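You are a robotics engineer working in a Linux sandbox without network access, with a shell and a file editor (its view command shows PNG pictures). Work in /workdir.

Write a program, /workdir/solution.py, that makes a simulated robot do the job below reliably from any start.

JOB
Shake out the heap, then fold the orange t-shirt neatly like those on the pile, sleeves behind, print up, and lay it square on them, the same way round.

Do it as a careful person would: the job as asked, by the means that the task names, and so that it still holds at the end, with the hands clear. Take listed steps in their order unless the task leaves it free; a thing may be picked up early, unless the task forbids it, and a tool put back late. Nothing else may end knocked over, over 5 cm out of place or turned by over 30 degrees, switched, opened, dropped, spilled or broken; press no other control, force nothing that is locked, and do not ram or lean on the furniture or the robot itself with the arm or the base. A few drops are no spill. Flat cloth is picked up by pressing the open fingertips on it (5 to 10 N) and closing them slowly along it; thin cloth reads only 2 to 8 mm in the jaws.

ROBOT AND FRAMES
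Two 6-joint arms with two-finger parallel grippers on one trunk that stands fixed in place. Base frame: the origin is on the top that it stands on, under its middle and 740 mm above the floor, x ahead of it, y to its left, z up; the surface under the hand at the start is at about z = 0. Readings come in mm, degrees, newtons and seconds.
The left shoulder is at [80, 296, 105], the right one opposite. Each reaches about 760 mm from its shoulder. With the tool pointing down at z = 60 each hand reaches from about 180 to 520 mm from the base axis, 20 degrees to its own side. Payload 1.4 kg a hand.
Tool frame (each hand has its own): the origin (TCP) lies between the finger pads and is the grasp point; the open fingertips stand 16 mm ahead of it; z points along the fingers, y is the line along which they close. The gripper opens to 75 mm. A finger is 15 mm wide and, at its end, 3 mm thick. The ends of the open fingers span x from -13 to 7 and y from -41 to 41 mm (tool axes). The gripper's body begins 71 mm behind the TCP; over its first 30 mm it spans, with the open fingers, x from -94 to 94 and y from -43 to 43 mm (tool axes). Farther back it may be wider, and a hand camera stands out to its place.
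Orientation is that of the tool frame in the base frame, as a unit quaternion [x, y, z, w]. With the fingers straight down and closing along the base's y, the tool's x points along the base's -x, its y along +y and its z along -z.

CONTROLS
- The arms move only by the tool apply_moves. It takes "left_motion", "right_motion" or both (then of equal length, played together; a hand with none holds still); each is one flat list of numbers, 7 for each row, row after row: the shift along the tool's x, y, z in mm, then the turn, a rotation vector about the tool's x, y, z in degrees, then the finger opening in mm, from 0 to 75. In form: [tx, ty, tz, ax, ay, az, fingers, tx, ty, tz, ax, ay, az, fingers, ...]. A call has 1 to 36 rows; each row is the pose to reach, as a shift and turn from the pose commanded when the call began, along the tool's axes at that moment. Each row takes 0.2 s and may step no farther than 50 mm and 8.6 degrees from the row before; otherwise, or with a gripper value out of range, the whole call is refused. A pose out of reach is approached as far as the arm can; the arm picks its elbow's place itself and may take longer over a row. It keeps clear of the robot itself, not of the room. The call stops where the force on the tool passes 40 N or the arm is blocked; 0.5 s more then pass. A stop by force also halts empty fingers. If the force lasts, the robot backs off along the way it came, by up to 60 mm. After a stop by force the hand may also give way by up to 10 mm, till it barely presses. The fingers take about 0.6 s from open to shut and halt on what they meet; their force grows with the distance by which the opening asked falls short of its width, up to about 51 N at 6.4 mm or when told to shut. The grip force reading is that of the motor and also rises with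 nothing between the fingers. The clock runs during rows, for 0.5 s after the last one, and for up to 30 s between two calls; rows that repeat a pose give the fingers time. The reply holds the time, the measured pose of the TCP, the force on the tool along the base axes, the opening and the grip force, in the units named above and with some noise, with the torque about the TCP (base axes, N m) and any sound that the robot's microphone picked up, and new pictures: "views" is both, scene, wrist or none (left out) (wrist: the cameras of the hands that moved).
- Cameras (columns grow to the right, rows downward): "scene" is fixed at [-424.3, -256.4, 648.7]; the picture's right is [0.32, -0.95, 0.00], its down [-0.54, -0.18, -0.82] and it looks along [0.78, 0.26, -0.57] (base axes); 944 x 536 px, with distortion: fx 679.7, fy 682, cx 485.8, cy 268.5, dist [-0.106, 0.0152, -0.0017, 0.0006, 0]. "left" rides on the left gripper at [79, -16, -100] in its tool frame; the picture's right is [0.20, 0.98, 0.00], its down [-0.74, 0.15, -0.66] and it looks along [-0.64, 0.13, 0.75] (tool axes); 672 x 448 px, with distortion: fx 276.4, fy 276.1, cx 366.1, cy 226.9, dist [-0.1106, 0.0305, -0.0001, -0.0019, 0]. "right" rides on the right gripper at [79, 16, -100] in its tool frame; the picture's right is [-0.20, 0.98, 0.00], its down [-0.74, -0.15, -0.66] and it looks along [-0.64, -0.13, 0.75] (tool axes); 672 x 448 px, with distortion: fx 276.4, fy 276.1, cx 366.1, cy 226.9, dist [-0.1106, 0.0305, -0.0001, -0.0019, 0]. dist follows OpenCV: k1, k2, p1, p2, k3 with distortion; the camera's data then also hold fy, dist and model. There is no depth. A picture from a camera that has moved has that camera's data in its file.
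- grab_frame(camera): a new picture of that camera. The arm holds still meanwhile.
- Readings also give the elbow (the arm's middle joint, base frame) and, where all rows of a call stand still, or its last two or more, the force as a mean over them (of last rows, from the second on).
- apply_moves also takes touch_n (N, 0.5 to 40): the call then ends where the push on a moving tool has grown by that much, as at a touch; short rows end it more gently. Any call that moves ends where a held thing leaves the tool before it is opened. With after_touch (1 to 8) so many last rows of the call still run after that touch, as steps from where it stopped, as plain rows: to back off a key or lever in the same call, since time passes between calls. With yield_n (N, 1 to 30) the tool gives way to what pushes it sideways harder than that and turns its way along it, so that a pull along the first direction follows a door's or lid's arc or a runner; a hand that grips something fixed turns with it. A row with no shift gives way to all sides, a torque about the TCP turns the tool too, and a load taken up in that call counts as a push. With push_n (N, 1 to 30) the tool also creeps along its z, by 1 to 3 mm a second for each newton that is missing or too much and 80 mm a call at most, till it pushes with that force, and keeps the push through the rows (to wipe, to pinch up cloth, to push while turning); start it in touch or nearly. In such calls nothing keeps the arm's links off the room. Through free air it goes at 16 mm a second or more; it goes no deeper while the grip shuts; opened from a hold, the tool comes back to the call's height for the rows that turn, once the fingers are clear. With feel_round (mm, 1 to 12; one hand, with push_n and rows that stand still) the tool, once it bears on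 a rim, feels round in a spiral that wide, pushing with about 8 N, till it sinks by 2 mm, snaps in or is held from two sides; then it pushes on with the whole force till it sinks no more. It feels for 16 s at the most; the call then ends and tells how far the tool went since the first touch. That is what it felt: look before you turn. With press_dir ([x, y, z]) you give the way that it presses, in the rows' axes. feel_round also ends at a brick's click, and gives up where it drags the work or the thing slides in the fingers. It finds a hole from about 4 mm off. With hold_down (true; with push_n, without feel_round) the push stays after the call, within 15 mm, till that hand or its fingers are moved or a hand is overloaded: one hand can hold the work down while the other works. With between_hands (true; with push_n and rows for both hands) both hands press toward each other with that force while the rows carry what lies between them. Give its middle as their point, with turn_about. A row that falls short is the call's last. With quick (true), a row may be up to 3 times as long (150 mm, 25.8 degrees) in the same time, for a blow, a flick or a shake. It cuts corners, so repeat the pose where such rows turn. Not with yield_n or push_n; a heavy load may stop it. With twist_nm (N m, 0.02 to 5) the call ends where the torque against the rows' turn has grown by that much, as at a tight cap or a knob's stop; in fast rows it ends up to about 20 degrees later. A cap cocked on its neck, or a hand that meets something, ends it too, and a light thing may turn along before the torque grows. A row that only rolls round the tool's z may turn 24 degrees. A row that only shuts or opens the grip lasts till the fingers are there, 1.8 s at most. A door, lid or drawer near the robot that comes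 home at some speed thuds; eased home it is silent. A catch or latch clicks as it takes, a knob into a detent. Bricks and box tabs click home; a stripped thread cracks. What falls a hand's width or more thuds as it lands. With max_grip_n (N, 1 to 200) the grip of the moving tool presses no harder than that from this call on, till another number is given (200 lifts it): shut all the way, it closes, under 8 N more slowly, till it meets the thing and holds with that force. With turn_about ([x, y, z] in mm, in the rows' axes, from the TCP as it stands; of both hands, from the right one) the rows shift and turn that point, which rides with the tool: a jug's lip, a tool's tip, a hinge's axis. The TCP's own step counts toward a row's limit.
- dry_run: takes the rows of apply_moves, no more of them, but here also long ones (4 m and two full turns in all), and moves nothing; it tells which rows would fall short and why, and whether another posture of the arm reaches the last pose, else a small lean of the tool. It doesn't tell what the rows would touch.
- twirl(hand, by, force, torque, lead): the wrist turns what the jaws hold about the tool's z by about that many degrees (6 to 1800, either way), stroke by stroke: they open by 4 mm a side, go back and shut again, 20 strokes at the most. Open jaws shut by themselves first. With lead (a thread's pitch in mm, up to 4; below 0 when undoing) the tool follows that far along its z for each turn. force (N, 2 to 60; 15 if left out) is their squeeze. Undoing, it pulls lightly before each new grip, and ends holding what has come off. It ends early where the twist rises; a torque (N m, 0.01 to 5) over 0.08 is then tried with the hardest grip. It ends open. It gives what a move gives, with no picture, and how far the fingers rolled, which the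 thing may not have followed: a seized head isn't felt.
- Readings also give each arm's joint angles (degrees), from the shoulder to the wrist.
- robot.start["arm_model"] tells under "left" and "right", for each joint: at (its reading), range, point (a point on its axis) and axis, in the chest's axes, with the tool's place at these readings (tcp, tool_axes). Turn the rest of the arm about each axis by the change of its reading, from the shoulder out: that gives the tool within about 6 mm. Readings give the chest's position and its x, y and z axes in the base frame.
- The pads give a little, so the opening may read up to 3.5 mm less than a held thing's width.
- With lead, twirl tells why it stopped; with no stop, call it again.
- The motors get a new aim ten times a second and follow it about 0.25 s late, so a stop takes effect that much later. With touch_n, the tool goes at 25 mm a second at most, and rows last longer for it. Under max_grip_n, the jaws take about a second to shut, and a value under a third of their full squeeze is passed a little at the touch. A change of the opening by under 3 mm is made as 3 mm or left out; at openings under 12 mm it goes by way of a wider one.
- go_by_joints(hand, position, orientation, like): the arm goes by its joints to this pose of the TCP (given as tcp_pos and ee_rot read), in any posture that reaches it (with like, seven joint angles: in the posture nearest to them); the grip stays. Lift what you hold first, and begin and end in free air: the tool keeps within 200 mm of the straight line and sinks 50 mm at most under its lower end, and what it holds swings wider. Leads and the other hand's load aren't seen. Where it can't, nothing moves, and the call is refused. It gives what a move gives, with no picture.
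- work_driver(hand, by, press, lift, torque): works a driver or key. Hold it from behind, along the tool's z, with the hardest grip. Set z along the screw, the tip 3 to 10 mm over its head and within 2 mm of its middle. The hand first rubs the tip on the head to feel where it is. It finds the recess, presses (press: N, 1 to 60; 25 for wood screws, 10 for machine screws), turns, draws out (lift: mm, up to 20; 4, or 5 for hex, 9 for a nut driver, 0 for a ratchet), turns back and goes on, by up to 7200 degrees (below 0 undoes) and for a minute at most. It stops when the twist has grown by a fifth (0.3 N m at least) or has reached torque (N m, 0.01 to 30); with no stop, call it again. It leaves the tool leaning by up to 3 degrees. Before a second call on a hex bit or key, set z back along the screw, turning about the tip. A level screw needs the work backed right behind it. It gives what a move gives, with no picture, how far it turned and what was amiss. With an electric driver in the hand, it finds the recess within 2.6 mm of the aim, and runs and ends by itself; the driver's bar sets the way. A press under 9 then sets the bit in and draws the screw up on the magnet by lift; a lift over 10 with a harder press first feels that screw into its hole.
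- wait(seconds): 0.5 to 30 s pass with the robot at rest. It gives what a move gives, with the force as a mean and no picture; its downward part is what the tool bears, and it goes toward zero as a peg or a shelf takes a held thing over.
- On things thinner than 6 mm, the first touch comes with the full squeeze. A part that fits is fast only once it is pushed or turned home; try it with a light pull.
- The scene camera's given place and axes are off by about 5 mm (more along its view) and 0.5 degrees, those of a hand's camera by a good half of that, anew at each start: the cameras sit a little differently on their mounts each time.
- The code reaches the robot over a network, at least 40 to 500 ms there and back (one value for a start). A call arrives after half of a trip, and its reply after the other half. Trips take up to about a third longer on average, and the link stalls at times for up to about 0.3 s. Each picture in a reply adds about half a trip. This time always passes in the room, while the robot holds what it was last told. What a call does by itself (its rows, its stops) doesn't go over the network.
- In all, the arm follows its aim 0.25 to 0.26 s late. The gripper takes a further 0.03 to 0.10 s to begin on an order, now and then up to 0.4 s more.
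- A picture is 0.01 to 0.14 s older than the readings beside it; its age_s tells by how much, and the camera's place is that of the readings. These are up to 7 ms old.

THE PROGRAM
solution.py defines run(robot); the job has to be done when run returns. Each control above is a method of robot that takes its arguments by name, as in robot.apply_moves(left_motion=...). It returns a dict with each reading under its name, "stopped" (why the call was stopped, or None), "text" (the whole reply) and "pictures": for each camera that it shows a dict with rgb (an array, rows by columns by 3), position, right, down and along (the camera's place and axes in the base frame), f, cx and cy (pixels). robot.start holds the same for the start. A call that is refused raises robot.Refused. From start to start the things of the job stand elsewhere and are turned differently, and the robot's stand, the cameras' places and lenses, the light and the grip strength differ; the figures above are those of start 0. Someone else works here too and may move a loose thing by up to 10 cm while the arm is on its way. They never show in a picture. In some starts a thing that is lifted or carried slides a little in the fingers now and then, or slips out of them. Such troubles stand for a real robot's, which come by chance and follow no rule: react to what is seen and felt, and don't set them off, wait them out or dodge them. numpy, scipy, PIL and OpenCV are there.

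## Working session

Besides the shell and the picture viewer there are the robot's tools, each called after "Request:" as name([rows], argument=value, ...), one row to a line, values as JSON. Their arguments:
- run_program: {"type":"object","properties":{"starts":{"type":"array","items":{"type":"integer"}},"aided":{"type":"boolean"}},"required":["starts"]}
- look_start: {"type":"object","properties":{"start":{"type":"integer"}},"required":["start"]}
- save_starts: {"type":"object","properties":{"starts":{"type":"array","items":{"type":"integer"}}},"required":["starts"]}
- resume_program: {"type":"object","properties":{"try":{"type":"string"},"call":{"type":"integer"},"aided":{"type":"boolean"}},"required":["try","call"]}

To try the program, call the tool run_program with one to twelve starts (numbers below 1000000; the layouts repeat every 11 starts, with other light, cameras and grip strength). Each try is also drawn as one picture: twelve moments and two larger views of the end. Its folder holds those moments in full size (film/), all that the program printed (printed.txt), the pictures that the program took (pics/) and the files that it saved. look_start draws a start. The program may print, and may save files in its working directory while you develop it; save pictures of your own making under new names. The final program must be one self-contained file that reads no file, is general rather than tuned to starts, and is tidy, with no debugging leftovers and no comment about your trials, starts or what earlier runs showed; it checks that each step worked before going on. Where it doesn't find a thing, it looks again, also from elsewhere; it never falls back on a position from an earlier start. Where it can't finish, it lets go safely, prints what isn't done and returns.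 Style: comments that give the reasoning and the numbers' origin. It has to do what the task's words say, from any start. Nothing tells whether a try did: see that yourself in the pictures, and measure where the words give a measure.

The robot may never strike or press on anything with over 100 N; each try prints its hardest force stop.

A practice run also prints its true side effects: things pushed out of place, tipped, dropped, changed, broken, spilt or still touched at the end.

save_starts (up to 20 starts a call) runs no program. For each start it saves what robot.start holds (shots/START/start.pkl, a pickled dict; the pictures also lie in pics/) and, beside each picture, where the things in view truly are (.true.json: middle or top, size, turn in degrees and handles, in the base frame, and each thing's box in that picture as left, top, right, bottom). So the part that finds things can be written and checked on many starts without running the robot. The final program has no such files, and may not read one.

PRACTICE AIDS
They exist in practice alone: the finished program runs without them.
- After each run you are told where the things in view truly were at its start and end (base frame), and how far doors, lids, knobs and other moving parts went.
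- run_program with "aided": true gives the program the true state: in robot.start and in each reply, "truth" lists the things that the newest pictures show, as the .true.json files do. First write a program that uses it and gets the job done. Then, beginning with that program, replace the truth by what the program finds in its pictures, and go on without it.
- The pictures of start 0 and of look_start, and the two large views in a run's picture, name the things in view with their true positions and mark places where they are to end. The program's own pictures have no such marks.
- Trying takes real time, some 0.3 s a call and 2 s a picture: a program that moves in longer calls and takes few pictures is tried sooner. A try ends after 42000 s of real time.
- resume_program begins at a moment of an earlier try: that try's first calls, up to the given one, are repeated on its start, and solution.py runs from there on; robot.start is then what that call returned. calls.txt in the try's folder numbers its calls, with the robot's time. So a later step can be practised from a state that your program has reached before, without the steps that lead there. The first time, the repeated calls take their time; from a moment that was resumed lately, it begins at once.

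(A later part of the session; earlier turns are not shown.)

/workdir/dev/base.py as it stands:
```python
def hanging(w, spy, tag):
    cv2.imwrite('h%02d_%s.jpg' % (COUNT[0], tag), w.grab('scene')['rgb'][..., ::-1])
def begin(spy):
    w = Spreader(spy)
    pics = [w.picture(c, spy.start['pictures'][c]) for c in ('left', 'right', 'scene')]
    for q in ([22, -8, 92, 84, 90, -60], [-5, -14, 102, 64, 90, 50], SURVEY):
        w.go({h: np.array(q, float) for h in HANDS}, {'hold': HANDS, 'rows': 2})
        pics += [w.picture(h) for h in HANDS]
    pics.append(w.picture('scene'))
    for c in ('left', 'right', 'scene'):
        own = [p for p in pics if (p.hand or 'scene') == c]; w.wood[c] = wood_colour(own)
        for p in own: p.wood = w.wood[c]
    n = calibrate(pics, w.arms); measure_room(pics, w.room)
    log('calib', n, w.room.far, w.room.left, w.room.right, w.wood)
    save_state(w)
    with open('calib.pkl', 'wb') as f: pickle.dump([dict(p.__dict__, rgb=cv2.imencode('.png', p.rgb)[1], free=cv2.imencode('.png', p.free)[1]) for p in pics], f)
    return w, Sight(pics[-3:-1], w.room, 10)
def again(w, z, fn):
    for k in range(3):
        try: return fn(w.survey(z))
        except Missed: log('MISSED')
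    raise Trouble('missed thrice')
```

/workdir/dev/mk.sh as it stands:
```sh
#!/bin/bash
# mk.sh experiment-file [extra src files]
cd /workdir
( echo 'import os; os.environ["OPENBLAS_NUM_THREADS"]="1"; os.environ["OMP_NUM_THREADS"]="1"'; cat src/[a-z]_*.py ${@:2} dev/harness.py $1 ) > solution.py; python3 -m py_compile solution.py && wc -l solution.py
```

```bash
cd /workdir && cat src/c_look.py src/d_hands.py
```

```text
# ---------------------------------------------------------------- the shirt from above

TABLE = Grid((-40, 470), (-480, 480), 2.0)

# The shirt's top edge from shoulder to shoulder, measured on it lying flat: mm along and across.
YOKE = np.array([[np.interp(abs(b), [0, 30, 50, 58, 115], [-15, -11, 0, -8, -38]), b] for b in range(-105, 106, 7)])


def biggest(mask):
    labels, count = ndimage.label(mask)
    return labels == 1 + np.bincount(labels.ravel())[1:].argmax() if count else mask


def left_of(u):
    """The direction a quarter turn to the left."""
    return np.asarray(u)[..., ::-1] * [-1.0, 1.0]


def redness(picture, points, on_pile=False):
    """About 0 on wood and 1 on the orange cloth; NaN where the picture can't tell."""
    logs = picture.sample(picture.logs(), points)
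    tint = blur(chroma(logs), 0.7) - picture.wood
    # The cloth exceeds the wood by 0.35 in log(R/G) and 0.22 in log(G/B); clipped red leaves the second.
    score = np.where(logs[..., 0] < np.log(246), tint[..., 0] / 0.35, np.maximum(tint[..., 0] / 0.35, tint[..., 1] / 0.22))
    grey = morph(morph(tint.sum(-1) < -0.22, cv2.MORPH_OPEN, 2), cv2.MORPH_DILATE, 1)        # the robot, or a wall
    return np.where((picture.sample(picture.free, points) > 0) & (on_pile | ~grey), score, np.nan)


class Sight:
    """The shirt's outline, put together from several pictures, as if it all lay at the height z."""

    def __init__(self, pictures, room, z=3.0, grid=TABLE, on_pile=False):
        self.grid, self.pictures, self.z = grid, pictures, z
        x, y = grid.xy[..., 0], grid.xy[..., 1]
        # Raised cloth hides table behind it, so a spot is cloth only if no camera sees wood there.
        score = np.fmin.reduce([redness(p, grid.at(z), on_pile) for p in pictures])
        self.known = np.isfinite(score)
        nearest = ndimage.distance_transform_edt(~self.known, return_distances=False, return_indices=True)
        on_table = (x < room.far + 5) & (y < room.left + 15) & (y > room.right - 15)
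        cloth = morph((score[tuple(nearest)] > 0.5) & on_table, cv2.MORPH_OPEN, 1)
        self.mask = ndimage.binary_fill_holes(biggest(morph(cloth, cv2.MORPH_CLOSE, 2)))
        self.area = self.mask.sum() * grid.cell ** 2
        if self.area < 4000:
            raise Trouble("the orange shirt is not to be seen on the table")
        self.centre = grid.xy[self.mask].mean(0)
        contour = max(cv2.findContours(self.mask.astype(np.uint8), cv2.RETR_EXTERNAL, cv2.CHAIN_APPROX_NONE)[0], key=len)
        self.outline = grid.to_xy(contour[:, 0, ::-1])
        self.unseen = self.outline[~self.known[contour[:, 0, 1], contour[:, 0, 0]]]
        self.depth = grid.cell * (ndimage.distance_transform_edt(self.mask) - ndimage.distance_transform_edt(~self.mask))

    def inward(self, point, radius=35.0):
        """The way into the cloth from a point on its outline."""
        near = self.mask & (np.linalg.norm(self.grid.xy - point, axis=-1) < radius)
        return unit(self.grid.xy[near].mean(0) - point) if near.any() else unit(self.centre - point)

    def farthest(self, way):
        return self.outline[(self.outline @ way).argmax()]

    def fill(self, points):
        """The share of cloth within 30 mm: a half on a straight edge, a quarter at a square corner."""
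        patch = disc(30 / self.grid.cell).astype(np.float32)
        return self.grid.read(cv2.filter2D(self.mask.astype(np.float32), -1, patch / patch.sum()), np.asarray(points))

    def corner(self, merit):
        """The point of the outline with the best merit (mm); a square corner gets 25 mm more than an edge."""
        return self.outline[(merit - 100 * self.fill(self.outline)).argmax()]

    def ends(self):
        """The two points of the outline that lie farthest apart, the one to the left first."""
        some = self.outline[::2]
        i, j = np.unravel_index(np.linalg.norm(some[:, None] - some, axis=-1).argmax(), (len(some),) * 2)
        return (some[i], some[j]) if some[i][1] > some[j][1] else (some[j], some[i])

    def border(self, start, way):
        """Where the cloth ends for good, going from this point in this direction."""
        ray = start + np.arange(0, 400.0)[:, None] * way
        on = np.flatnonzero(self.grid.read(self.depth, ray) > 0)
        if not len(on):
            raise Trouble("the cloth is not where it should be")
        return ray[on[-1]]

    def misfit(self, points):
        """The mean distance of rows of points from the outline; no point counts for more than 12 mm."""
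        return np.minimum(np.abs(self.grid.read(self.depth, points)), 12).mean(-1)

    def yoke(self, toward, shape=YOKE):
        """The middle between the collar's tips, the way that the collar points, and the misfit."""
        best = np.array([*self.farthest(toward), heading(toward)])
        for reach_mm, reach_deg in ((84, 20), (8, 4)):
            poses = best + np.array(list(itertools.product(*[np.linspace(-r, r, n) for r, n in (
                (reach_mm, 29), (reach_mm, 29), (reach_deg, 9))])))
            along = direction(poses[:, 2]).T[:, None]
            misfit = self.misfit(poses[:, None, :2] + shape[:, :1] * along + shape[:, 1:] * left_of(along))
            best = poses[misfit.argmin()]
        return best[:2], direction(best[2]), misfit.min()

    def hem(self, headings=range(0, 360, 2), widths=(235, 305)):
        """The best straight end with two square corners: its middle, outward way, width and misfit."""
        best = (None, None, 0.0, 12.0)
        for u in direction(np.array(headings)).T:
            a, b = self.outline @ u, self.outline @ left_of(u)
            edge = np.median(a[a > a.max() - 16])
            flanks = b[(a < edge - 25) & (a > edge - 70)]
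            if len(flanks) and widths[0] < np.ptp(flanks) < widths[1]:
                low, high = np.median(flanks[flanks < flanks.min() + 16]), np.median(flanks[flanks > flanks.max() - 16])
                shape = [(edge, t) for t in np.linspace(low + 20, high - 20, 14)]
                shape += [(edge - t, side) for t in (22, 36, 50, 64) for side in (low, high)]
                misfit = self.misfit(np.array(shape) @ [u, left_of(u)])
                if misfit < best[3]:
                    best = (edge * u + (low + high) / 2 * left_of(u), u, high - low, misfit)
        return best

    def emblem(self):
        """The middle and the area of the print, which is about three times as bright in blue as the cloth."""
        points, pale = self.grid.at(self.z), []
        for p in self.pictures:
            blue, seen = p.sample(p.logs()[..., 2], points), self.mask & (p.sample(p.free, points) > 0)
            if seen.sum() > 500:
                pale.append(np.where(seen, blue - np.median(blue[seen]) > 0.62, np.nan))
        seen = np.isfinite(pale)
        share = np.nansum(pale, 0) / np.maximum(seen.sum(0), 1)
        blob = ndimage.binary_fill_holes(biggest(morph((share > 0.4) & (self.depth > 6), cv2.MORPH_OPEN, 2)))
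        return (self.grid.xy[blob].mean(0) if blob.any() else None), blob.sum() * self.grid.cell ** 2


def measure_room(pictures, room):
    """Sets the room's bounds where the bare wood ends."""
    grid = Grid((100, 560), (-820, 820), 4.0)
    wood = np.any([morph(bare_wood(p, grid)[1], cv2.MORPH_OPEN, 2) for p in pictures], 0)
    wood = biggest(morph(wood, cv2.MORPH_CLOSE, 2))
    x, y = (np.where(wood, grid.xy[..., i], np.nan) for i in (0, 1))
    columns, rows = wood.sum(0) > 20, wood.sum(1) > 60
    room.far = float(np.percentile(np.nanmax(x[:, columns], 0), 60))
    room.left = float(np.percentile(np.nanmax(y[rows], 1), 70))
    room.right = float(np.percentile(np.nanmin(y[rows], 1), 30))


# ---------------------------------------------------------------- handling cloth

# Joint postures; the arms mirror each other, so one list does for both.
SURVEY = np.array([7.0, -20, 97, 83, 46, 102])      # camera 440 mm over the table's middle, looking down
PARKED = np.array([-2.0, -30, 100, 82, 90, 0])      # out of the other arm's way


class Hands(Mover):
    """Looks at cloth, pinches it, and carries it."""

    def __init__(self, robot):
        super().__init__(robot)
        self.middle = 0.0           # y of the middle of the work place
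        self.wood = {}              # the table's colour, by camera

    def picture(self, camera, data=None):
        data = data or self.grab(camera)
        hand = camera if camera in HANDS else None
        p = Picture(data, hand, self.joints(hand) if hand else None)
        if hand:
            tcp, axes, _ = self.arms[hand].true_pose(p.q)
            p.place, p.axes = self.arms[hand].lens(tcp[0], axes[0])
        balls = [self.arms[h].balls(self.joints(h))[:9 if h == hand else None] for h in HANDS]
        p.free, p.wood = unhidden(p, np.vstack(balls + [self.room.fixed[:4]])), self.wood.get(camera)
        return p

    def grab(self, camera):
        reply = self.robot.grab_frame(camera=camera)
        self.reply = {**self.reply, **reply}
        return reply["pictures"][camera]

    def go(self, *steps, **options):
        """A move that is to run to its end. Where the robot won't follow, the rest is planned more cautiously."""
        why = self.move(*steps, **options)
        for self.room.caution in (8.0, 20.0):
            if why == "out of reach":
                self.anchor()
                why = self.move({key: value for step in steps for key, value in step.items()})
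        self.room.caution = 0.0
        if why:
            raise Trouble("a move was cut short: " + why)

    def natural(self, h, xy, z, yaw=None):
        """An easy pose at this place: leaning away from the arm's base the more the higher it is.

        With `yaw` the hand rolls, as far as it can, to close square to that heading."""
        outward = heading(np.asarray(xy) - self.arms[h].base)
        roll = 0.0 if yaw is None else np.clip(outward - yaw, -108, 108)
        return xyz(xy, z), tool(outward, np.interp(z, [80, 380, 540], [0, 50, 85])) @ turn([0, 0, roll])

    def yaw(self, h):
        """The hand's heading, square to its closing line, counted on from the arm's own without a wrap."""
        arm = self.arms[h]
        outward = heading(arm.tip()[:2] - arm.base)
        return outward + wrap(heading(arm.orientation()[:, 1]) - 90 - outward)

    def travel(self, goal, grip):
        """Takes empty hands to these postures: together, or one after the other where that keeps them apart."""
        def crowding(steps):
            q, worst = {h: self.arms[h].q for h in HANDS}, 0.0
            for step in steps:
                path = {h: np.linspace(q[h], step.get(h, q[h]), 12) for h in HANDS}
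                read = {h: self.arms[h].read_pose(path[h])[2] for h in HANDS}
                worst += sum(self.arms[h].crowding(path[h], self.arms[h].true_pose(path[h])[2], read[h], read[OTHER[h]]).max(1).sum()
                             for h in HANDS)
                q = {**q, **step}
            return worst + 20 * len(steps)

        orders = [[goal]] + [[{h: goal[h]}, goal] for h in goal] + [[{OTHER[h]: PARKED}, {h: goal[h]}, goal] for h in goal]
        self.go(*[{**step, "grip": grip} for step in min(orders, key=crowding)])

    def look_at(self, h, target, height=340.0, offset=(0, 0)):
        """A picture of the target from about so high over it, and so far to the side."""
        arm = self.arms[h]
        lens_at = arm.lens_at + arm.mount_shift
        ray = turn(arm.mount_turn) @ arm.lens_axes @ unit([0, -0.42, 1.0])      # clear of the hand's own fingers

        def task(tcp, axes):
            place = tcp + axes @ lens_at
            return np.hstack([300 * (axes @ ray - unit(target - place)), (place - target - xyz(offset, height)) * [0.3, 0.3, 0.5]])

        outward = heading(target[:2] - arm.base)
        found = [self.solve({h: task}, {h: np.array([-SIDE[h] * outward, -20, 100, 80, 90, roll]), OTHER[h]: PARKED})
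                 for roll in (-90, 0, 90)]
        self.travel(min(found, key=lambda f: f[1])[0], OPEN)
        self.robot.wait(seconds=0.5)
        return self.picture(h)

    def survey(self, z=3.0):
        """The shirt as both hands see it from above, with further looks at what is hidden from there."""
        self.travel(dict.fromkeys(HANDS, SURVEY), OPEN)
        self.robot.wait(seconds=0.5)
        pictures = [self.picture(h) for h in HANDS]
        for _ in range(2):
            sight = Sight(pictures, self.room, z)
            hidden = sight.unseen[sight.unseen[:, 0] > 90]          # nearer than that, no hand can pinch anyway
            if len(hidden) < 8:
                break
            spot = hidden[np.linalg.norm(hidden - sight.centre, axis=1).argmin()]
            pictures.append(self.look_at("left" if spot[1] > 0 else "right", xyz(spot, 0)))
        self.anchor()
        return Sight(pictures, self.room, z)

    def pinch_postures(self, grasps, turning=0.0):
        """The best postures for {hand: (spot, heading along which it closes)}, and their cost.

        Of a hand's two ways round, that one is preferred which leaves room for `turning` afterwards."""
        choices = []
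        for h, (spot, closing) in grasps.items():
            yaw = heading(spot - self.arms[h].base)
            rolls = [roll for roll in wrap(closing + np.array([90, 270]) - yaw) if abs(roll) < 130]
            choices.append([(h, reach(xyz(spot, 0), tool(yaw + roll), (1.5, 0.2, 0.4)),
                             np.array([-SIDE[h] * yaw, 5, 115, 50, 90, np.clip(SIDE[h] * roll, -110, 110)]),
                             0.01 * (yaw + roll + turning + 35 * SIDE[h]) ** 2) for roll in rolls])
        found = []
        for choice in itertools.product(*choices):
            q, cost = self.solve({h: task for h, task, _, _ in choice},
                                 {**dict.fromkeys(HANDS, PARKED), **{h: seed for h, _, seed, _ in choice}})
            found.append((cost + sum(twist for _, _, _, twist in choice), q, cost))
        return min(found, key=lambda f: f[0])[1:]

    def raised(self, h, z, q=None):
        """The hand's pose with its fingertips at another height."""
        arm = self.arms[h]
        return xyz(arm.tip(q), z), arm.orientation(q)

    def shut(self, hands, poses, opening):
        """Closes the jaws in a second, while the hands follow poses(share closed, extra depth)."""
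        # Rows that only shut the grip wait for the fingers, so the push is varied a little from row to row.
        # Cloth that slips along a closing finger is reported as lost, which ends the call: then go on closing.
        for _ in range(4):
            done = 1 - max(self.arms[h].grip for h in hands) / opening
            shares = [share for share in (0.17, 0.34, 0.51, 0.68, 1.0) if share > done + 0.05 or share == 1]
            rows = [{**poses(share, 2.5 * (k % 2)), "grip": opening * (1 - share)} for k, share in enumerate(shares, 1)]
            if not self.move(poses(done, 0), *rows, {**poses(1, 0), "rows": 2}):
                return
        raise Trouble("the fingers could not close on the cloth")

    def pinch(self, grasps, opening=40.0, hover=60.0, turning=0.0, toward=None):
        """Presses the open fingertips on the cloth with 7 N (the arm gives 1 mm a newton) and closes them.

        With `toward`, the finger on that side stays in its place, so that the cloth there isn't drawn."""
        q, cost = self.pinch_postures(grasps, turning)
        if cost > 900:
            raise Trouble("the hands can't get at the cloth there")
        self.travel(self.postures({h: self.raised(h, hover, q[h]) for h in grasps}, q), opening)
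        self.go({**{h: self.raised(h, 14, q[h]) for h in grasps}, "pace": 0.6},
                {**{h: self.raised(h, -4, q[h]) for h in grasps}, "rows": 2})
        level = {h: self.arms[h].tip(self.joints(h))[2] for h in grasps}
        slide = {h: np.zeros(2) if toward is None else direction(closing) * np.sign(direction(closing) @ toward) * opening / 2
                 for h, (_, closing) in grasps.items()}
        self.shut(grasps, lambda share, more: {
            h: (xyz(self.arms[h].tip(q[h])[:2] + share * slide[h], level[h] - 7 - more), self.arms[h].orientation(q[h]))
            for h in grasps}, opening)
        if not all(self.holds(h) for h in grasps):
            self.release(list(grasps))
            raise Missed("a pinch took no cloth")

    def scoop(self, h, edge, inward, tilt, bite, opening, floor=0.0):
        """Takes a folded edge: the lower finger slides under it and the upper one comes down on it."""
        axes = turn(tilt * np.cross(xyz(inward, 0), [0, 0, 1])) @ tool(heading(inward) - 90)
        across = axes[:, 1]             # from the lower finger to the upper one

        def pose(depth, z, gap):
            return xyz(edge + depth * inward, z) + (gap / 2 + 2) * across, axes

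        outward = heading(edge - self.arms[h].base)
        near = {OTHER[h]: PARKED, h: np.array([-SIDE[h] * outward, 5, 115, 50, 90, SIDE[h] * wrap(heading(inward) - 90 - outward)])}
        self.travel(self.postures({h: pose(-14, floor + 70, opening)}, near), opening)
        self.go({h: pose(-14, floor + 12, opening), "pace": 0.6}, {h: pose(-14, floor - 3, opening), "rows": 2})
        level = self.arms[h].tip(self.joints(h))[2] - pose(0, 0, opening)[0][2]
        self.go({h: pose(bite, level - 4, opening), "rows": 4})
        self.shut([h], lambda share, more: {h: pose(bite, level - 3 - more, opening * (1 - share))}, opening)

    def holds(self, h):
        """Empty jaws read 0, and one doubled layer reads 2 mm."""
        return self.reply[h + "_opening"] > 0.7

    def check_hold(self, hands):
        for h in hands:
            if not self.holds(h):
                raise Trouble("the %s hand holds no cloth" % h)

    def release(self, hands, opening=30.0, away=(0, 0), height=70.0):
        tips = {h: self.arms[h].tip() for h in hands}
        self.go({**{h: self.raised(h, tips[h][2] + 7) for h in hands}, "grip": opening, "rows": 3},
                {**{h: (xyz(tips[h][:2] + away, tips[h][2] + height), self.arms[h].orientation()) for h in hands}, "pace": 0.7})

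    def shake(self, hands, times=2, drop=100.0):
        top = {h: self.arms[h].q for h in hands}
        low = self.postures({h: self.raised(h, self.arms[h].tip()[2] - drop) for h in hands},
                            {h: self.arms[h].q for h in HANDS})
        self.go(*[{h: low[h] for h in hands}, top] * times, {**top, "rows": 2}, quick=True)

    def trail(self, h, x=255.0):
        """Lets the shirt hang from one hand, shakes it, and trails it out along the table."""
        side, (*here, z), y = SIDE[h], self.arms[h].tip(), self.middle
        self.go({h: self.natural(h, here, max(z, 130))}, {h: self.natural(h, np.add(here, [x, y]) / 2, max(z, 350))},
                {h: self.natural(h, (x, y), 510)})
        self.check_hold([h])
        self.shake([h])
        self.check_hold([h])
        self.go({h: self.natural(h, (x, y - side * 170), 410)}, {h: self.natural(h, (x, y + side * 30), 170)},
                {h: self.natural(h, (x, y + side * 215), 20)})
        self.check_hold([h])
        self.release([h])


class Line:
    """The stretch of cloth between the two hands; they turn with it, so that it isn't twisted."""

    def __init__(self, hands):
        self.hands = hands
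        left, right = (hands.arms[h].tip()[:2] for h in HANDS)
        self.centre, self.span = (left + right) / 2, np.linalg.norm(left - right)
        self.heading = 90 + wrap(heading(left - right) - 90)
        self.skew = {h: hands.yaw(h) - self.heading for h in HANDS}

    def at(self, centre, z, along=90.0, span=None):
        half = (span or self.span) / 2 * direction(along)
        return {h: self.hands.natural(h, np.asarray(centre) + SIDE[h] * half, z, along + self.skew[h]) for h in HANDS}

    def hang(self, x, z, longest):
        """Lifts the line, turns it parallel to the wall, and draws it taut."""
        hands, goal = self.hands, np.array([x, self.hands.middle])
        self.span = min(self.span, longest) - 20
        hands.go({h: hands.raised(h, 45) for h in HANDS},
                 self.at(0.7 * self.centre + 0.3 * goal, 0.55 * z, 0.7 * self.heading + 27), self.at(goal, z))
        hands.check_hold(HANDS)
        hands.move(self.at(goal, z, span=longest), touch_n=4.0)
        self.span = np.linalg.norm(np.subtract(*[hands.arms[h].tip(hands.joints(h)) for h in HANDS])) - 4
        hands.go(self.at(goal, z))
        hands.check_hold(HANDS)

    def lay(self, path, y=0.0):
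        """Takes the line through these points (x, z), with a pause for the swing at the first, and lets go."""
        steps = [{**self.at((x, self.hands.middle + y), z), "pace": 0.7} for x, z in path]
        self.hands.go(steps[0], {**steps[0], "rows": 2}, *steps[1:])
        self.hands.check_hold(HANDS)
        self.hands.release(HANDS)
```

```bash
cd /workdir && cat src/e_spread.py
```

```text
# ---------------------------------------------------------------- shaking out

# The shirt, measured lying flat (mm): its body's width, and from the collar's tips to the print's middle.
BODY, PRINT_DOWN = 280.0, 126.0


class Flat:
    """What is seen of the hem, and of the yoke at the other end if the shirt lies open."""

    def __init__(self, sight):
        self.sight = sight
        self.hem, self.down, self.width, self.hem_misfit = sight.hem(widths=(240, 305))
        self.open = self.face_up = False
        if self.hem_misfit > 4.6 or sight.area < 72000:
            return
        # Either shoulder may be tucked under. A flat yoke fits to 2 or 3 mm, a crumpled one to 4 or more.
        self.top, self.up, misfit = min((sight.yoke(-self.down, YOKE[side * YOKE[:, 1] <= 70]) for side in (1, -1)),
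                                        key=lambda fit: fit[2])
        emblem, area = sight.emblem()
        # The whole print covers 4000 mm2; a pleat may hide much of it.
        self.face_up = area > 500 and np.linalg.norm(self.top - PRINT_DOWN * self.up - emblem) < 45
        self.open = misfit < 3.7 and (self.top - self.hem) @ self.up > 270 and (self.face_up or area <= 500)
        log('  flat: yoke %.1f print %.0f up %s length %.0f' % (misfit, area, self.face_up, (self.top - self.hem) @ self.up))

    def at_shoulder(self, across):
        """A place to pinch on the shoulder, so far to the left of the collar's middle."""
        start = self.top - 100 * self.up + across * left_of(self.up)
        return self.sight.border(start, self.up) - 20 * self.up

    def at_hem(self, across):
        """A place to pinch on the hem, so far to the same side.

        It is measured from the nearer side edge; but an edge along the wall was held, and may be folded."""
        left = -left_of(self.down)
        side = -np.sign(left[0]) if abs(left[0]) > 0.7 else np.sign(across)
        aside = np.clip(side * (self.width - BODY) / 2 + across, 12 - self.width / 2, self.width / 2 - 12)
        return self.sight.border(self.hem - 45 * self.down + aside * left, self.down) - 18 * self.down


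class Spreader(Hands):
    """Gets from a heap to a shirt that lies flat and print up."""

    bite = 17.0         # how far from the outline a corner is pinched

    def best_grasps(self, grasps, turning=0.0):
        """The grasps, with either hand turned a little where it can't otherwise get there."""
        found = []
        for turns in sorted(itertools.product((0, 35, -35), repeat=len(grasps)), key=np.count_nonzero):
            tried = {h: (spot, closing + t) for (h, (spot, closing)), t in zip(grasps.items(), turns)}
            found.append((self.pinch_postures(tried, turning)[1] + 50 * np.count_nonzero(turns), tried))
            if found[-1][0] < 150:
                break
        return min(found, key=lambda f: f[0])

    def within_reach(self, spot):
        """The nearest place that is clear of the mast and of the wall."""
        return np.array([np.clip(spot[0], 100, self.room.far - 42), spot[1]])

    def corner_grasp(self, sight, corner):
        way = sight.inward(corner)
        return self.within_reach(corner + self.bite * way), heading(way) + 90

    def pair(self, grasps):
        return dict(zip(HANDS, sorted(grasps, key=lambda g: -g[0][1])))

    def shake_by_one(self, sight, point):
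        """Hangs the shirt from the outline's point nearest to this one that a hand can take, and trails it out."""
        for corner in [point] + sorted(sight.outline[::12], key=lambda p: np.linalg.norm(p - point)):
            for h in sorted(HANDS, key=lambda h: -SIDE[h] * (corner[1] - self.middle)):
                cost, grasp = self.best_grasps({h: self.corner_grasp(sight, corner)})
                if cost < 200 and sight.grid.read(sight.depth, grasp[h][0][None]) > 4:
                    show(sight, 'trail', [grasp[h][0]], spy=self.robot)
                    self.pinch(grasp, hover=90)
                    self.trail(h)
                    return h
        raise Trouble("no hand can get at the shirt")

    def spread_by(self, sight, corners):
        """Draws the shirt taut between two corners and lays it down with the rest trailing toward the wall."""
        grasps = self.best_grasps(self.pair([self.corner_grasp(sight, c) for c in corners]))[1]
        show(sight, 'spread', [g[0] for g in grasps.values()], spy=self.robot)
        self.pinch(grasps)
        line = Line(self)
        line.hang(290, 370, 445)
        log('span', line.span)
        x, far = np.interp(line.span, [260, 440], [135, 185]), self.room.far - 50       # a long line has to clear the arms' feet
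        line.lay([(far, 370), (far, 300), (x + 10, 90), (x, 14)])

    def lay_lengthwise(self, sight, grasps):
        """Hangs the shirt by one end and lays it away from the robot.

        It is longer than the table is deep, so a pleat below the print takes up the rest."""
        grasps = self.best_grasps(self.pair(grasps))[1]
        show(sight, 'hem', [g[0] for g in grasps.values()], spy=self.robot)
        self.pinch(grasps, opening=36)
        line, length = Line(self), 365.0
        line.hang(280, length + 35, BODY + 5)
        log('span', line.span)
        self.shake(HANDS, 1)
        near, far = 122.0, self.room.far - 62
        back = (length - 5 - (far - near)) / 2          # the pleat is three layers thick
        turn_at = near + 0.6 * length
        line.lay([(near, length), (near + 60, length - 60), (turn_at, 0.4 * length),
                  (turn_at - back, 0.4 * length - back), (far, 10)])

    def lay_crosswise(self, flat, across):
        """Hangs the shirt by a line along it, and lays it away from the robot with its collar to the left.

        A line to the right of its middle (seen from above, the collar ahead) keeps the same face up, and
        what lies beyond the line gets folded under. A line to the left turns the shirt over."""
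        closing, turning = heading(flat.up) + 90, wrap(90 - heading(flat.up))
        grasps = {"left": (self.within_reach(flat.at_shoulder(across)), closing),
                  "right": (self.within_reach(flat.at_hem(across)), closing)}
        cost, grasps = self.best_grasps(grasps, turning)
        show(flat.sight, 'side%d' % across, [g[0] for g in grasps.values()], [flat.top + YOKE @ [flat.up, left_of(flat.up)]], spy=self.robot); log('cost', cost)
        self.pinch(grasps, opening=34 if abs(across) < 110 else 28, turning=turning)
        line, depth = Line(self), BODY / 2 + abs(across)
        line.hang(260, depth + 110, 362)
        log('span', line.span)
        self.shake(HANDS, 1, 60)
        far = self.room.far - 58
        near = max(far - depth - 10, 160.0)
        line.lay([(near, depth + 75), (near, depth + 5), (far, 10)], 25)

    def trailing_corners(self, sight, spread):
        """Two corners to go on with, and whether they look like the ends of a hem.

        They are those on the wall's side. Where only one trails after a spread, or a sleeve does,
        the other is that end of the spread line which is farther from it."""
        x, y = sight.outline.T
        ends = [sight.corner(side * y - 1000 * (x > x.min() + 110)) for side in (1, -1)]
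        start = max(x.max() - 130, max(ends[0][0], ends[1][0]) + 35 if spread else 0)
        if x.max() < start + 25:
            return None, False
        corners = [sight.corner(sight.outline @ unit([1.2, side]) - 1000 * (x < start)) for side in (1, -1)]
        gap = np.linalg.norm(corners[0] - corners[1])
        # A trailing sleeve leaves a notch at the armpit; the hem's end has none.
        trailing = sight.outline[x > start].astype(np.float32)
        notch = max(cv2.pointPolygonTest(cv2.convexHull(trailing), tuple(map(float, p)), True) for p in trailing)
        log('  notch %.0f gap %.0f' % (notch, gap), 100 * sight.fill(corners))
        if 235 < gap < 310 and notch < 17 and abs(corners[0][0] - corners[1][0]) < 95:
            return corners, True
        if np.ptp(x) > 255 and gap > 150:
            return corners, False
        tip = max(corners, key=lambda corner: corner[0])
        return [tip, max(ends, key=lambda end: np.linalg.norm(end - tip))], False

    def shake_out(self, sight, rounds=24):
        """Hanging from any point, a shirt's lowest point is a corner; held by two corners it shows others.

        That leads from corner to corner to the hem, by which the whole shirt can be laid flat."""
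        done, tail = [], None           # the steps since the shirt last hung from one hand, and the side it trailed to
        for _ in range(rounds):
            flat, ends, last = Flat(sight), sight.ends(), done[-1] if done else None
            length = np.linalg.norm(ends[0] - ends[1])
            corners, hem_like = self.trailing_corners(sight, last == "spread") if last in ("spread", "lengthwise", "crosswise") else (None, False)
            log('  after', last, 'hem %.1f W %.0f area %.0f ends %.0f' % (flat.hem_misfit, flat.width, sight.area, length), hem_like)
            if flat.open and flat.face_up:
                return flat
            fresh = done[-2:] != ["lengthwise"] * 2 and done.count("lengthwise") < 4
            if time.time() - T0 > LIMIT:
                break
            try:
                if flat.open and done.count("crosswise") < 3:
                    self.lay_crosswise(flat, 128)
                    done.append("crosswise")
                elif flat.hem_misfit < (3.6 if last in (None, "trail") else 4.6) and sight.area > 50000 and fresh:
                    self.lay_lengthwise(sight, [(self.within_reach(flat.at_hem(a)), heading(flat.down)) for a in (118, -118)])
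                    done.append("lengthwise")
                elif hem_like and fresh:
                    self.lay_lengthwise(sight, [self.corner_grasp(sight, c) for c in corners])
                    done.append("lengthwise")
                elif corners and done.count("spread") < 5 or last == "trail" and length > (385 if len(done) == 1 else 340):
                    self.spread_by(sight, corners or ends)
                    done.append("spread")
                else:
                    merit = SIDE[tail] * sight.outline[:, 1] if last == "trail" else np.linalg.norm(sight.outline - sight.centre, axis=1)
                    tail = OTHER[self.shake_by_one(sight, sight.corner(merit))]
                    done = done + ["trail"] if last == "trail" else ["trail"]
                self.bite = Spreader.bite
            except Missed:
                log('MISSED')
                self.bite += 9
                if self.bite > 40:
                    done, self.bite = [], Spreader.bite
            except Trouble as trouble:
                log('TROUBLE', trouble)
                tail = self.put_down()
                done = ["trail"] if tail else []
            sight = self.survey()
        raise Trouble("the shirt could not be laid flat")

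    def put_down(self):
        """Lays down whatever the hands still hold. Returns the side to which it trails from one hand, if it does."""
        self.anchor()
        holding = [h for h in HANDS if self.arms[h].grip == 0 and self.holds(h)]
        idle = [h for h in HANDS if h not in holding]
        if idle:
            self.move({**{h: self.raised(h, max(self.arms[h].tip()[2], 80)) for h in idle}, "grip": 30.0})
        if len(holding) == 1:
            self.move({idle[0]: PARKED, "grip": OPEN})
            try:
                self.trail(holding[0])
                return idle[0]
            except Trouble:
                self.anchor()
        if holding:
            self.move({h: self.natural(h, (240, self.middle + SIDE[h] * 130), 40) for h in holding})
            self.release(holding)
        return None
```

```bash
cd /workdir && dev/mk.sh dev/e11.py dev/base.py
```

```text
1336 solution.py
```

Request:
run_program(starts=[0,2,3,5,6,7,8,9,10,11,13,15], aided=true)

```text
start 0: the program ran to its end; ended at 445 s after 182 calls; force stops 0; side effects: none; picture: runs/017_start0/film.png
truly, at the start (base frame, mm): small orange t-shirt middle [188.0, -86.0, 22.0], its own corners (two of the hem, then the upper outer ends) [[276.0, -80.0, 2.0], [216.0, -10.0, 10.0], [134.0, 6.0, 15.0], [207.0, -190.0, 1.0]], the middle of its top edge [96.0, -26.0, 7.0], 23% lying open; folded blue t-shirt middle [179.0, -508.0, 30.0], turned -112.0 degrees; folded grey t-shirt middle [178.0, -517.0, 10.0], turned -115.0 degrees
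truly, at the end (base frame, mm): small orange t-shirt middle [185.0, -500.0, 45.0], its own corners (two of the hem, then the upper outer ends) [[166.0, -537.0, 42.0], [188.0, -607.0, 42.0], [213.0, -553.0, 56.0], [294.0, -472.0, 1.0]], the middle of its top edge [283.0, -536.0, 12.0], 36% lying open; folded blue t-shirt middle [152.0, -537.0, 30.0], turned -130.0 degrees; folded grey t-shirt middle [165.0, -536.0, 10.0], turned -125.0 degrees

start 2: the program ran to its end; ended at 349 s after 154 calls; force stops 0; side effects: none; picture: runs/017_start2/film.png
truly, at the start (base frame, mm): small orange t-shirt middle [171.0, -87.0, 22.0], its own corners (two of the hem, then the upper outer ends) [[167.0, 1.0, 2.0], [95.0, -57.0, 10.0], [78.0, -138.0, 15.0], [275.0, -70.0, 1.0]], the middle of its top edge [109.0, -178.0, 7.0], 24% lying open; folded blue t-shirt middle [134.0, -521.0, 30.0], turned -76.0 degrees; folded grey t-shirt middle [141.0, -522.0, 10.0], turned -79.0 degrees
truly, at the end (base frame, mm): small orange t-shirt middle [127.0, -523.0, 53.0], its own corners (two of the hem, then the upper outer ends) [[57.0, -542.0, 49.0], [51.0, -588.0, 45.0], [220.0, -528.0, 45.0], [205.0, -432.0, 35.0]], the middle of its top edge [236.0, -475.0, 5.0], 36% lying open; folded grey t-shirt middle [140.0, -533.0, 10.0], turned -82.0 degrees

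start 3: the program ran to its end; ended at 378 s after 159 calls; force stops 0; side effects: none; picture: runs/017_start3/film.png
truly, at the start (base frame, mm): small orange t-shirt middle [189.0, -86.0, 22.0], its own corners (two of the hem, then the upper outer ends) [[277.0, -90.0, 2.0], [225.0, -14.0, 10.0], [145.0, 11.0, 15.0], [197.0, -192.0, 1.0]], the middle of its top edge [103.0, -18.0, 7.0], 24% lying open; folded blue t-shirt middle [114.0, -507.0, 30.0], turned -99.0 degrees; folded grey t-shirt middle [117.0, -515.0, 10.0], turned -102.0 degrees
truly, at the end (base frame, mm): small orange t-shirt middle [336.0, 13.0, 14.0], its own corners (two of the hem, then the upper outer ends) [[339.0, -147.0, 16.0], [171.0, -23.0, 2.0], [355.0, 35.0, 2.0], [394.0, -88.0, 30.0]], the middle of its top edge [403.0, 93.0, 36.0], 42% lying open
<run_path>.Trouble: the shirt could not be laid flat

start 5: the program ran to its end; ended at 306 s after 123 calls; force stops 0; side effects: none; picture: runs/017_start5/film.png
truly, at the start (base frame, mm): small orange t-shirt middle [169.0, -89.0, 22.0], its own corners (two of the hem, then the upper outer ends) [[147.0, -4.0, 2.0], [89.0, -75.0, 10.0], [89.0, -159.0, 15.0], [268.0, -50.0, 1.0]], the middle of its top edge [128.0, -191.0, 7.0], 24% lying open; folded blue t-shirt middle [220.0, -482.0, 30.0], turned -88.0 degrees; folded grey t-shirt middle [227.0, -488.0, 10.0], turned -90.0 degrees
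truly, at the end (base frame, mm): small orange t-shirt middle [231.0, -463.0, 45.0], its own corners (two of the hem, then the upper outer ends) [[294.0, -406.0, 16.0], [232.0, -624.0, 37.0], [274.0, -450.0, 46.0], [287.0, -465.0, 45.0]], the middle of its top edge [335.0, -419.0, 2.0], 36% lying open; folded blue t-shirt middle [191.0, -510.0, 30.0], turned -101.0 degrees; folded grey t-shirt middle [225.0, -502.0, 10.0], turned -89.0 degrees

start 6: the program ran to its end; ended at 360 s after 138 calls; force stops 0; side effects: none; picture: runs/017_start6/film.png
truly, at the start (base frame, mm): small orange t-shirt middle [172.0, -86.0, 22.0], its own corners (two of the hem, then the upper outer ends) [[186.0, 2.0, 2.0], [104.0, -41.0, 10.0], [71.0, -118.0, 15.0], [278.0, -89.0, 1.0]], the middle of its top edge [95.0, -163.0, 7.0], 24% lying open; folded blue t-shirt middle [151.0, -509.0, 30.0], turned -91.0 degrees; folded grey t-shirt middle [157.0, -516.0, 10.0], turned -93.0 degrees
truly, at the end (base frame, mm): small orange t-shirt middle [224.0, -7.0, 12.0], its own corners (two of the hem, then the upper outer ends) [[193.0, -189.0, 6.0], [267.0, -68.0, 20.0], [188.0, 213.0, 19.0], [341.0, -119.0, 1.0]], the middle of its top edge [296.0, 97.0, 6.0], 48% lying open
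<run_path>.Trouble: the shirt could not be laid flat

start 7: the program ran to its end; ended at 547 s after 210 calls; force stops 0; side effects: none; picture: runs/017_start7/film.png
truly, at the start (base frame, mm): small orange t-shirt middle [169.0, -89.0, 22.0], its own corners (two of the hem, then the upper outer ends) [[148.0, -3.0, 2.0], [89.0, -74.0, 10.0], [88.0, -158.0, 15.0], [268.0, -51.0, 1.0]], the middle of its top edge [127.0, -190.0, 7.0], 24% lying open; folded blue t-shirt middle [131.0, -514.0, 30.0], turned -84.0 degrees; folded grey t-shirt middle [138.0, -518.0, 10.0], turned -87.0 degrees
truly, at the end (base frame, mm): small orange t-shirt middle [132.0, -495.0, 46.0], its own corners (two of the hem, then the upper outer ends) [[111.0, -592.0, 42.0], [88.0, -557.0, 46.0], [187.0, -519.0, 57.0], [230.0, -415.0, 6.0]], the middle of its top edge [242.0, -464.0, 5.0], 38% lying open; folded blue t-shirt middle [122.0, -517.0, 30.0], turned -83.0 degrees; folded grey t-shirt middle [129.0, -505.0, 10.0], turned -83.0 degrees

start 8: the program ran to its end; ended at 468 s after 193 calls; force stops 0; side effects: rag tee is still touched; picture: runs/017_start8/film.png
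truly, at the start (base frame, mm): small orange t-shirt middle [168.0, -93.0, 22.0], its own corners (two of the hem, then the upper outer ends) [[121.0, -17.0, 2.0], [88.0, -103.0, 10.0], [112.0, -183.0, 15.0], [251.0, -26.0, 1.0]], the middle of its top edge [159.0, -202.0, 7.0], 24% lying open; folded blue t-shirt middle [184.0, -505.0, 30.0], turned -87.0 degrees; folded grey t-shirt middle [191.0, -511.0, 10.0], turned -89.0 degrees
truly, at the end (base frame, mm): small orange t-shirt middle [146.0, -447.0, 56.0], its own corners (two of the hem, then the upper outer ends) [[120.0, -392.0, 31.0], [117.0, -479.0, 42.0], [248.0, -559.0, 46.0], [127.0, -391.0, 36.0]], the middle of its top edge [198.0, -395.0, 8.0], 29% lying open; folded blue t-shirt middle [148.0, -498.0, 30.0], turned -100.0 degrees; folded grey t-shirt middle [196.0, -500.0, 10.0], turned -90.0 degrees

start 9: the program ran to its end; ended at 528 s after 216 calls; force stops 0; side effects: none; picture: runs/017_start9/film.png
truly, at the start (base frame, mm): small orange t-shirt middle [186.0, -106.0, 22.0], its own corners (two of the hem, then the upper outer ends) [[156.0, -189.0, 2.0], [244.0, -162.0, 10.0], [291.0, -94.0, 15.0], [82.0, -82.0, 1.0]], the middle of its top edge [277.0, -45.0, 7.0], 24% lying open; folded blue t-shirt middle [219.0, -471.0, 30.0], turned -95.0 degrees; folded grey t-shirt middle [223.0, -478.0, 10.0], turned -98.0 degrees
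truly, at the end (base frame, mm): small orange t-shirt middle [218.0, -454.0, 36.0], its own corners (two of the hem, then the upper outer ends) [[124.0, -512.0, 50.0], [197.0, -656.0, 10.0], [250.0, -391.0, 58.0], [240.0, -363.0, 1.0]], the middle of its top edge [234.0, -306.0, 4.0], 46% lying open; folded blue t-shirt middle [203.0, -471.0, 30.0], turned -119.0 degrees; folded grey t-shirt middle [228.0, -480.0, 10.0], turned -112.0 degrees

start 10: the program ran to its end; ended at 381 s after 155 calls; force stops 0; side effects: none; picture: runs/017_start10/film.png
truly, at the start (base frame, mm): small orange t-shirt middle [179.0, -107.0, 22.0], its own corners (two of the hem, then the upper outer ends) [[109.0, -161.0, 2.0], [197.0, -186.0, 10.0], [274.0, -154.0, 15.0], [105.0, -32.0, 1.0]], the middle of its top edge [288.0, -105.0, 7.0], 24% lying open; folded blue t-shirt middle [80.0, -512.0, 30.0], turned -76.0 degrees; folded grey t-shirt middle [87.0, -513.0, 10.0], turned -78.0 degrees
truly, at the end (base frame, mm): small orange t-shirt middle [324.0, -12.0, 15.0], its own corners (two of the hem, then the upper outer ends) [[396.0, -70.0, 22.0], [419.0, 104.0, 4.0], [223.0, 94.0, 1.0], [335.0, -86.0, 1.0]], the middle of its top edge [253.0, -73.0, 2.0], 40% lying open
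<run_path>.Trouble: the shirt could not be laid flat

start 11: the program ran to its end; ended at 313 s after 130 calls; force stops 1, the hardest at 40 N; side effects: rag tee is still touched; picture: runs/017_start11/film.png
truly, at the start (base frame, mm): small orange t-shirt middle [188.0, -86.0, 22.0], its own corners (two of the hem, then the upper outer ends) [[276.0, -80.0, 2.0], [216.0, -10.0, 10.0], [134.0, 6.0, 15.0], [207.0, -190.0, 1.0]], the middle of its top edge [96.0, -26.0, 7.0], 23% lying open; folded blue t-shirt middle [179.0, -508.0, 30.0], turned -112.0 degrees; folded grey t-shirt middle [178.0, -517.0, 10.0], turned -115.0 degrees
truly, at the end (base frame, mm): small orange t-shirt middle [321.0, 38.0, 8.0], its own corners (two of the hem, then the upper outer ends) [[271.0, -160.0, 2.0], [393.0, -157.0, 28.0], [355.0, 120.0, 19.0], [288.0, 121.0, 1.0]], the middle of its top edge [303.0, 212.0, 5.0], 55% lying open
 on the tool passed its limit at 40 N (the readings are from after the stop); the commanded pose is now the measured one

start 13: the program ran to its end; ended at 295 s after 116 calls; force stops 0; side effects: none; picture: runs/017_start13/film.png
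truly, at the start (base frame, mm): small orange t-shirt middle [171.0, -87.0, 22.0], its own corners (two of the hem, then the upper outer ends) [[167.0, 1.0, 2.0], [95.0, -57.0, 10.0], [78.0, -138.0, 15.0], [275.0, -70.0, 1.0]], the middle of its top edge [109.0, -178.0, 7.0], 24% lying open; folded blue t-shirt middle [134.0, -521.0, 30.0], turned -76.0 degrees; folded grey t-shirt middle [141.0, -522.0, 10.0], turned -79.0 degrees
truly, at the end (base frame, mm): small orange t-shirt middle [244.0, 55.0, 14.0], its own corners (two of the hem, then the upper outer ends) [[203.0, -148.0, 7.0], [344.0, 38.0, 3.0], [249.0, 222.0, 1.0], [183.0, -100.0, 1.0]], the middle of its top edge [283.0, 59.0, 1.0], 36% lying open
<run_path>.Trouble: the shirt could not be laid flat

start 15: the program ran to its end; ended at 453 s after 187 calls; force stops 0; side effects: none; picture: runs/017_start15/film.png
truly, at the start (base frame, mm): small orange t-shirt middle [168.0, -92.0, 22.0], its own corners (two of the hem, then the upper outer ends) [[125.0, -14.0, 2.0], [87.0, -98.0, 10.0], [107.0, -179.0, 15.0], [254.0, -30.0, 1.0]], the middle of its top edge [153.0, -201.0, 7.0], 24% lying open; folded blue t-shirt middle [214.0, -496.0, 30.0], turned -69.0 degrees; folded grey t-shirt middle [221.0, -496.0, 10.0], turned -72.0 degrees
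truly, at the end (base frame, mm): small orange t-shirt middle [230.0, -484.0, 44.0], its own corners (two of the hem, then the upper outer ends) [[271.0, -465.0, 26.0], [300.0, -601.0, 16.0], [259.0, -471.0, 74.0], [279.0, -449.0, 29.0]], the middle of its top edge [297.0, -415.0, 2.0], 35% lying open; folded blue t-shirt middle [156.0, -536.0, 30.0], turned -97.0 degrees; folded grey t-shirt middle [211.0, -525.0, 10.0], turned -82.0 degrees
```

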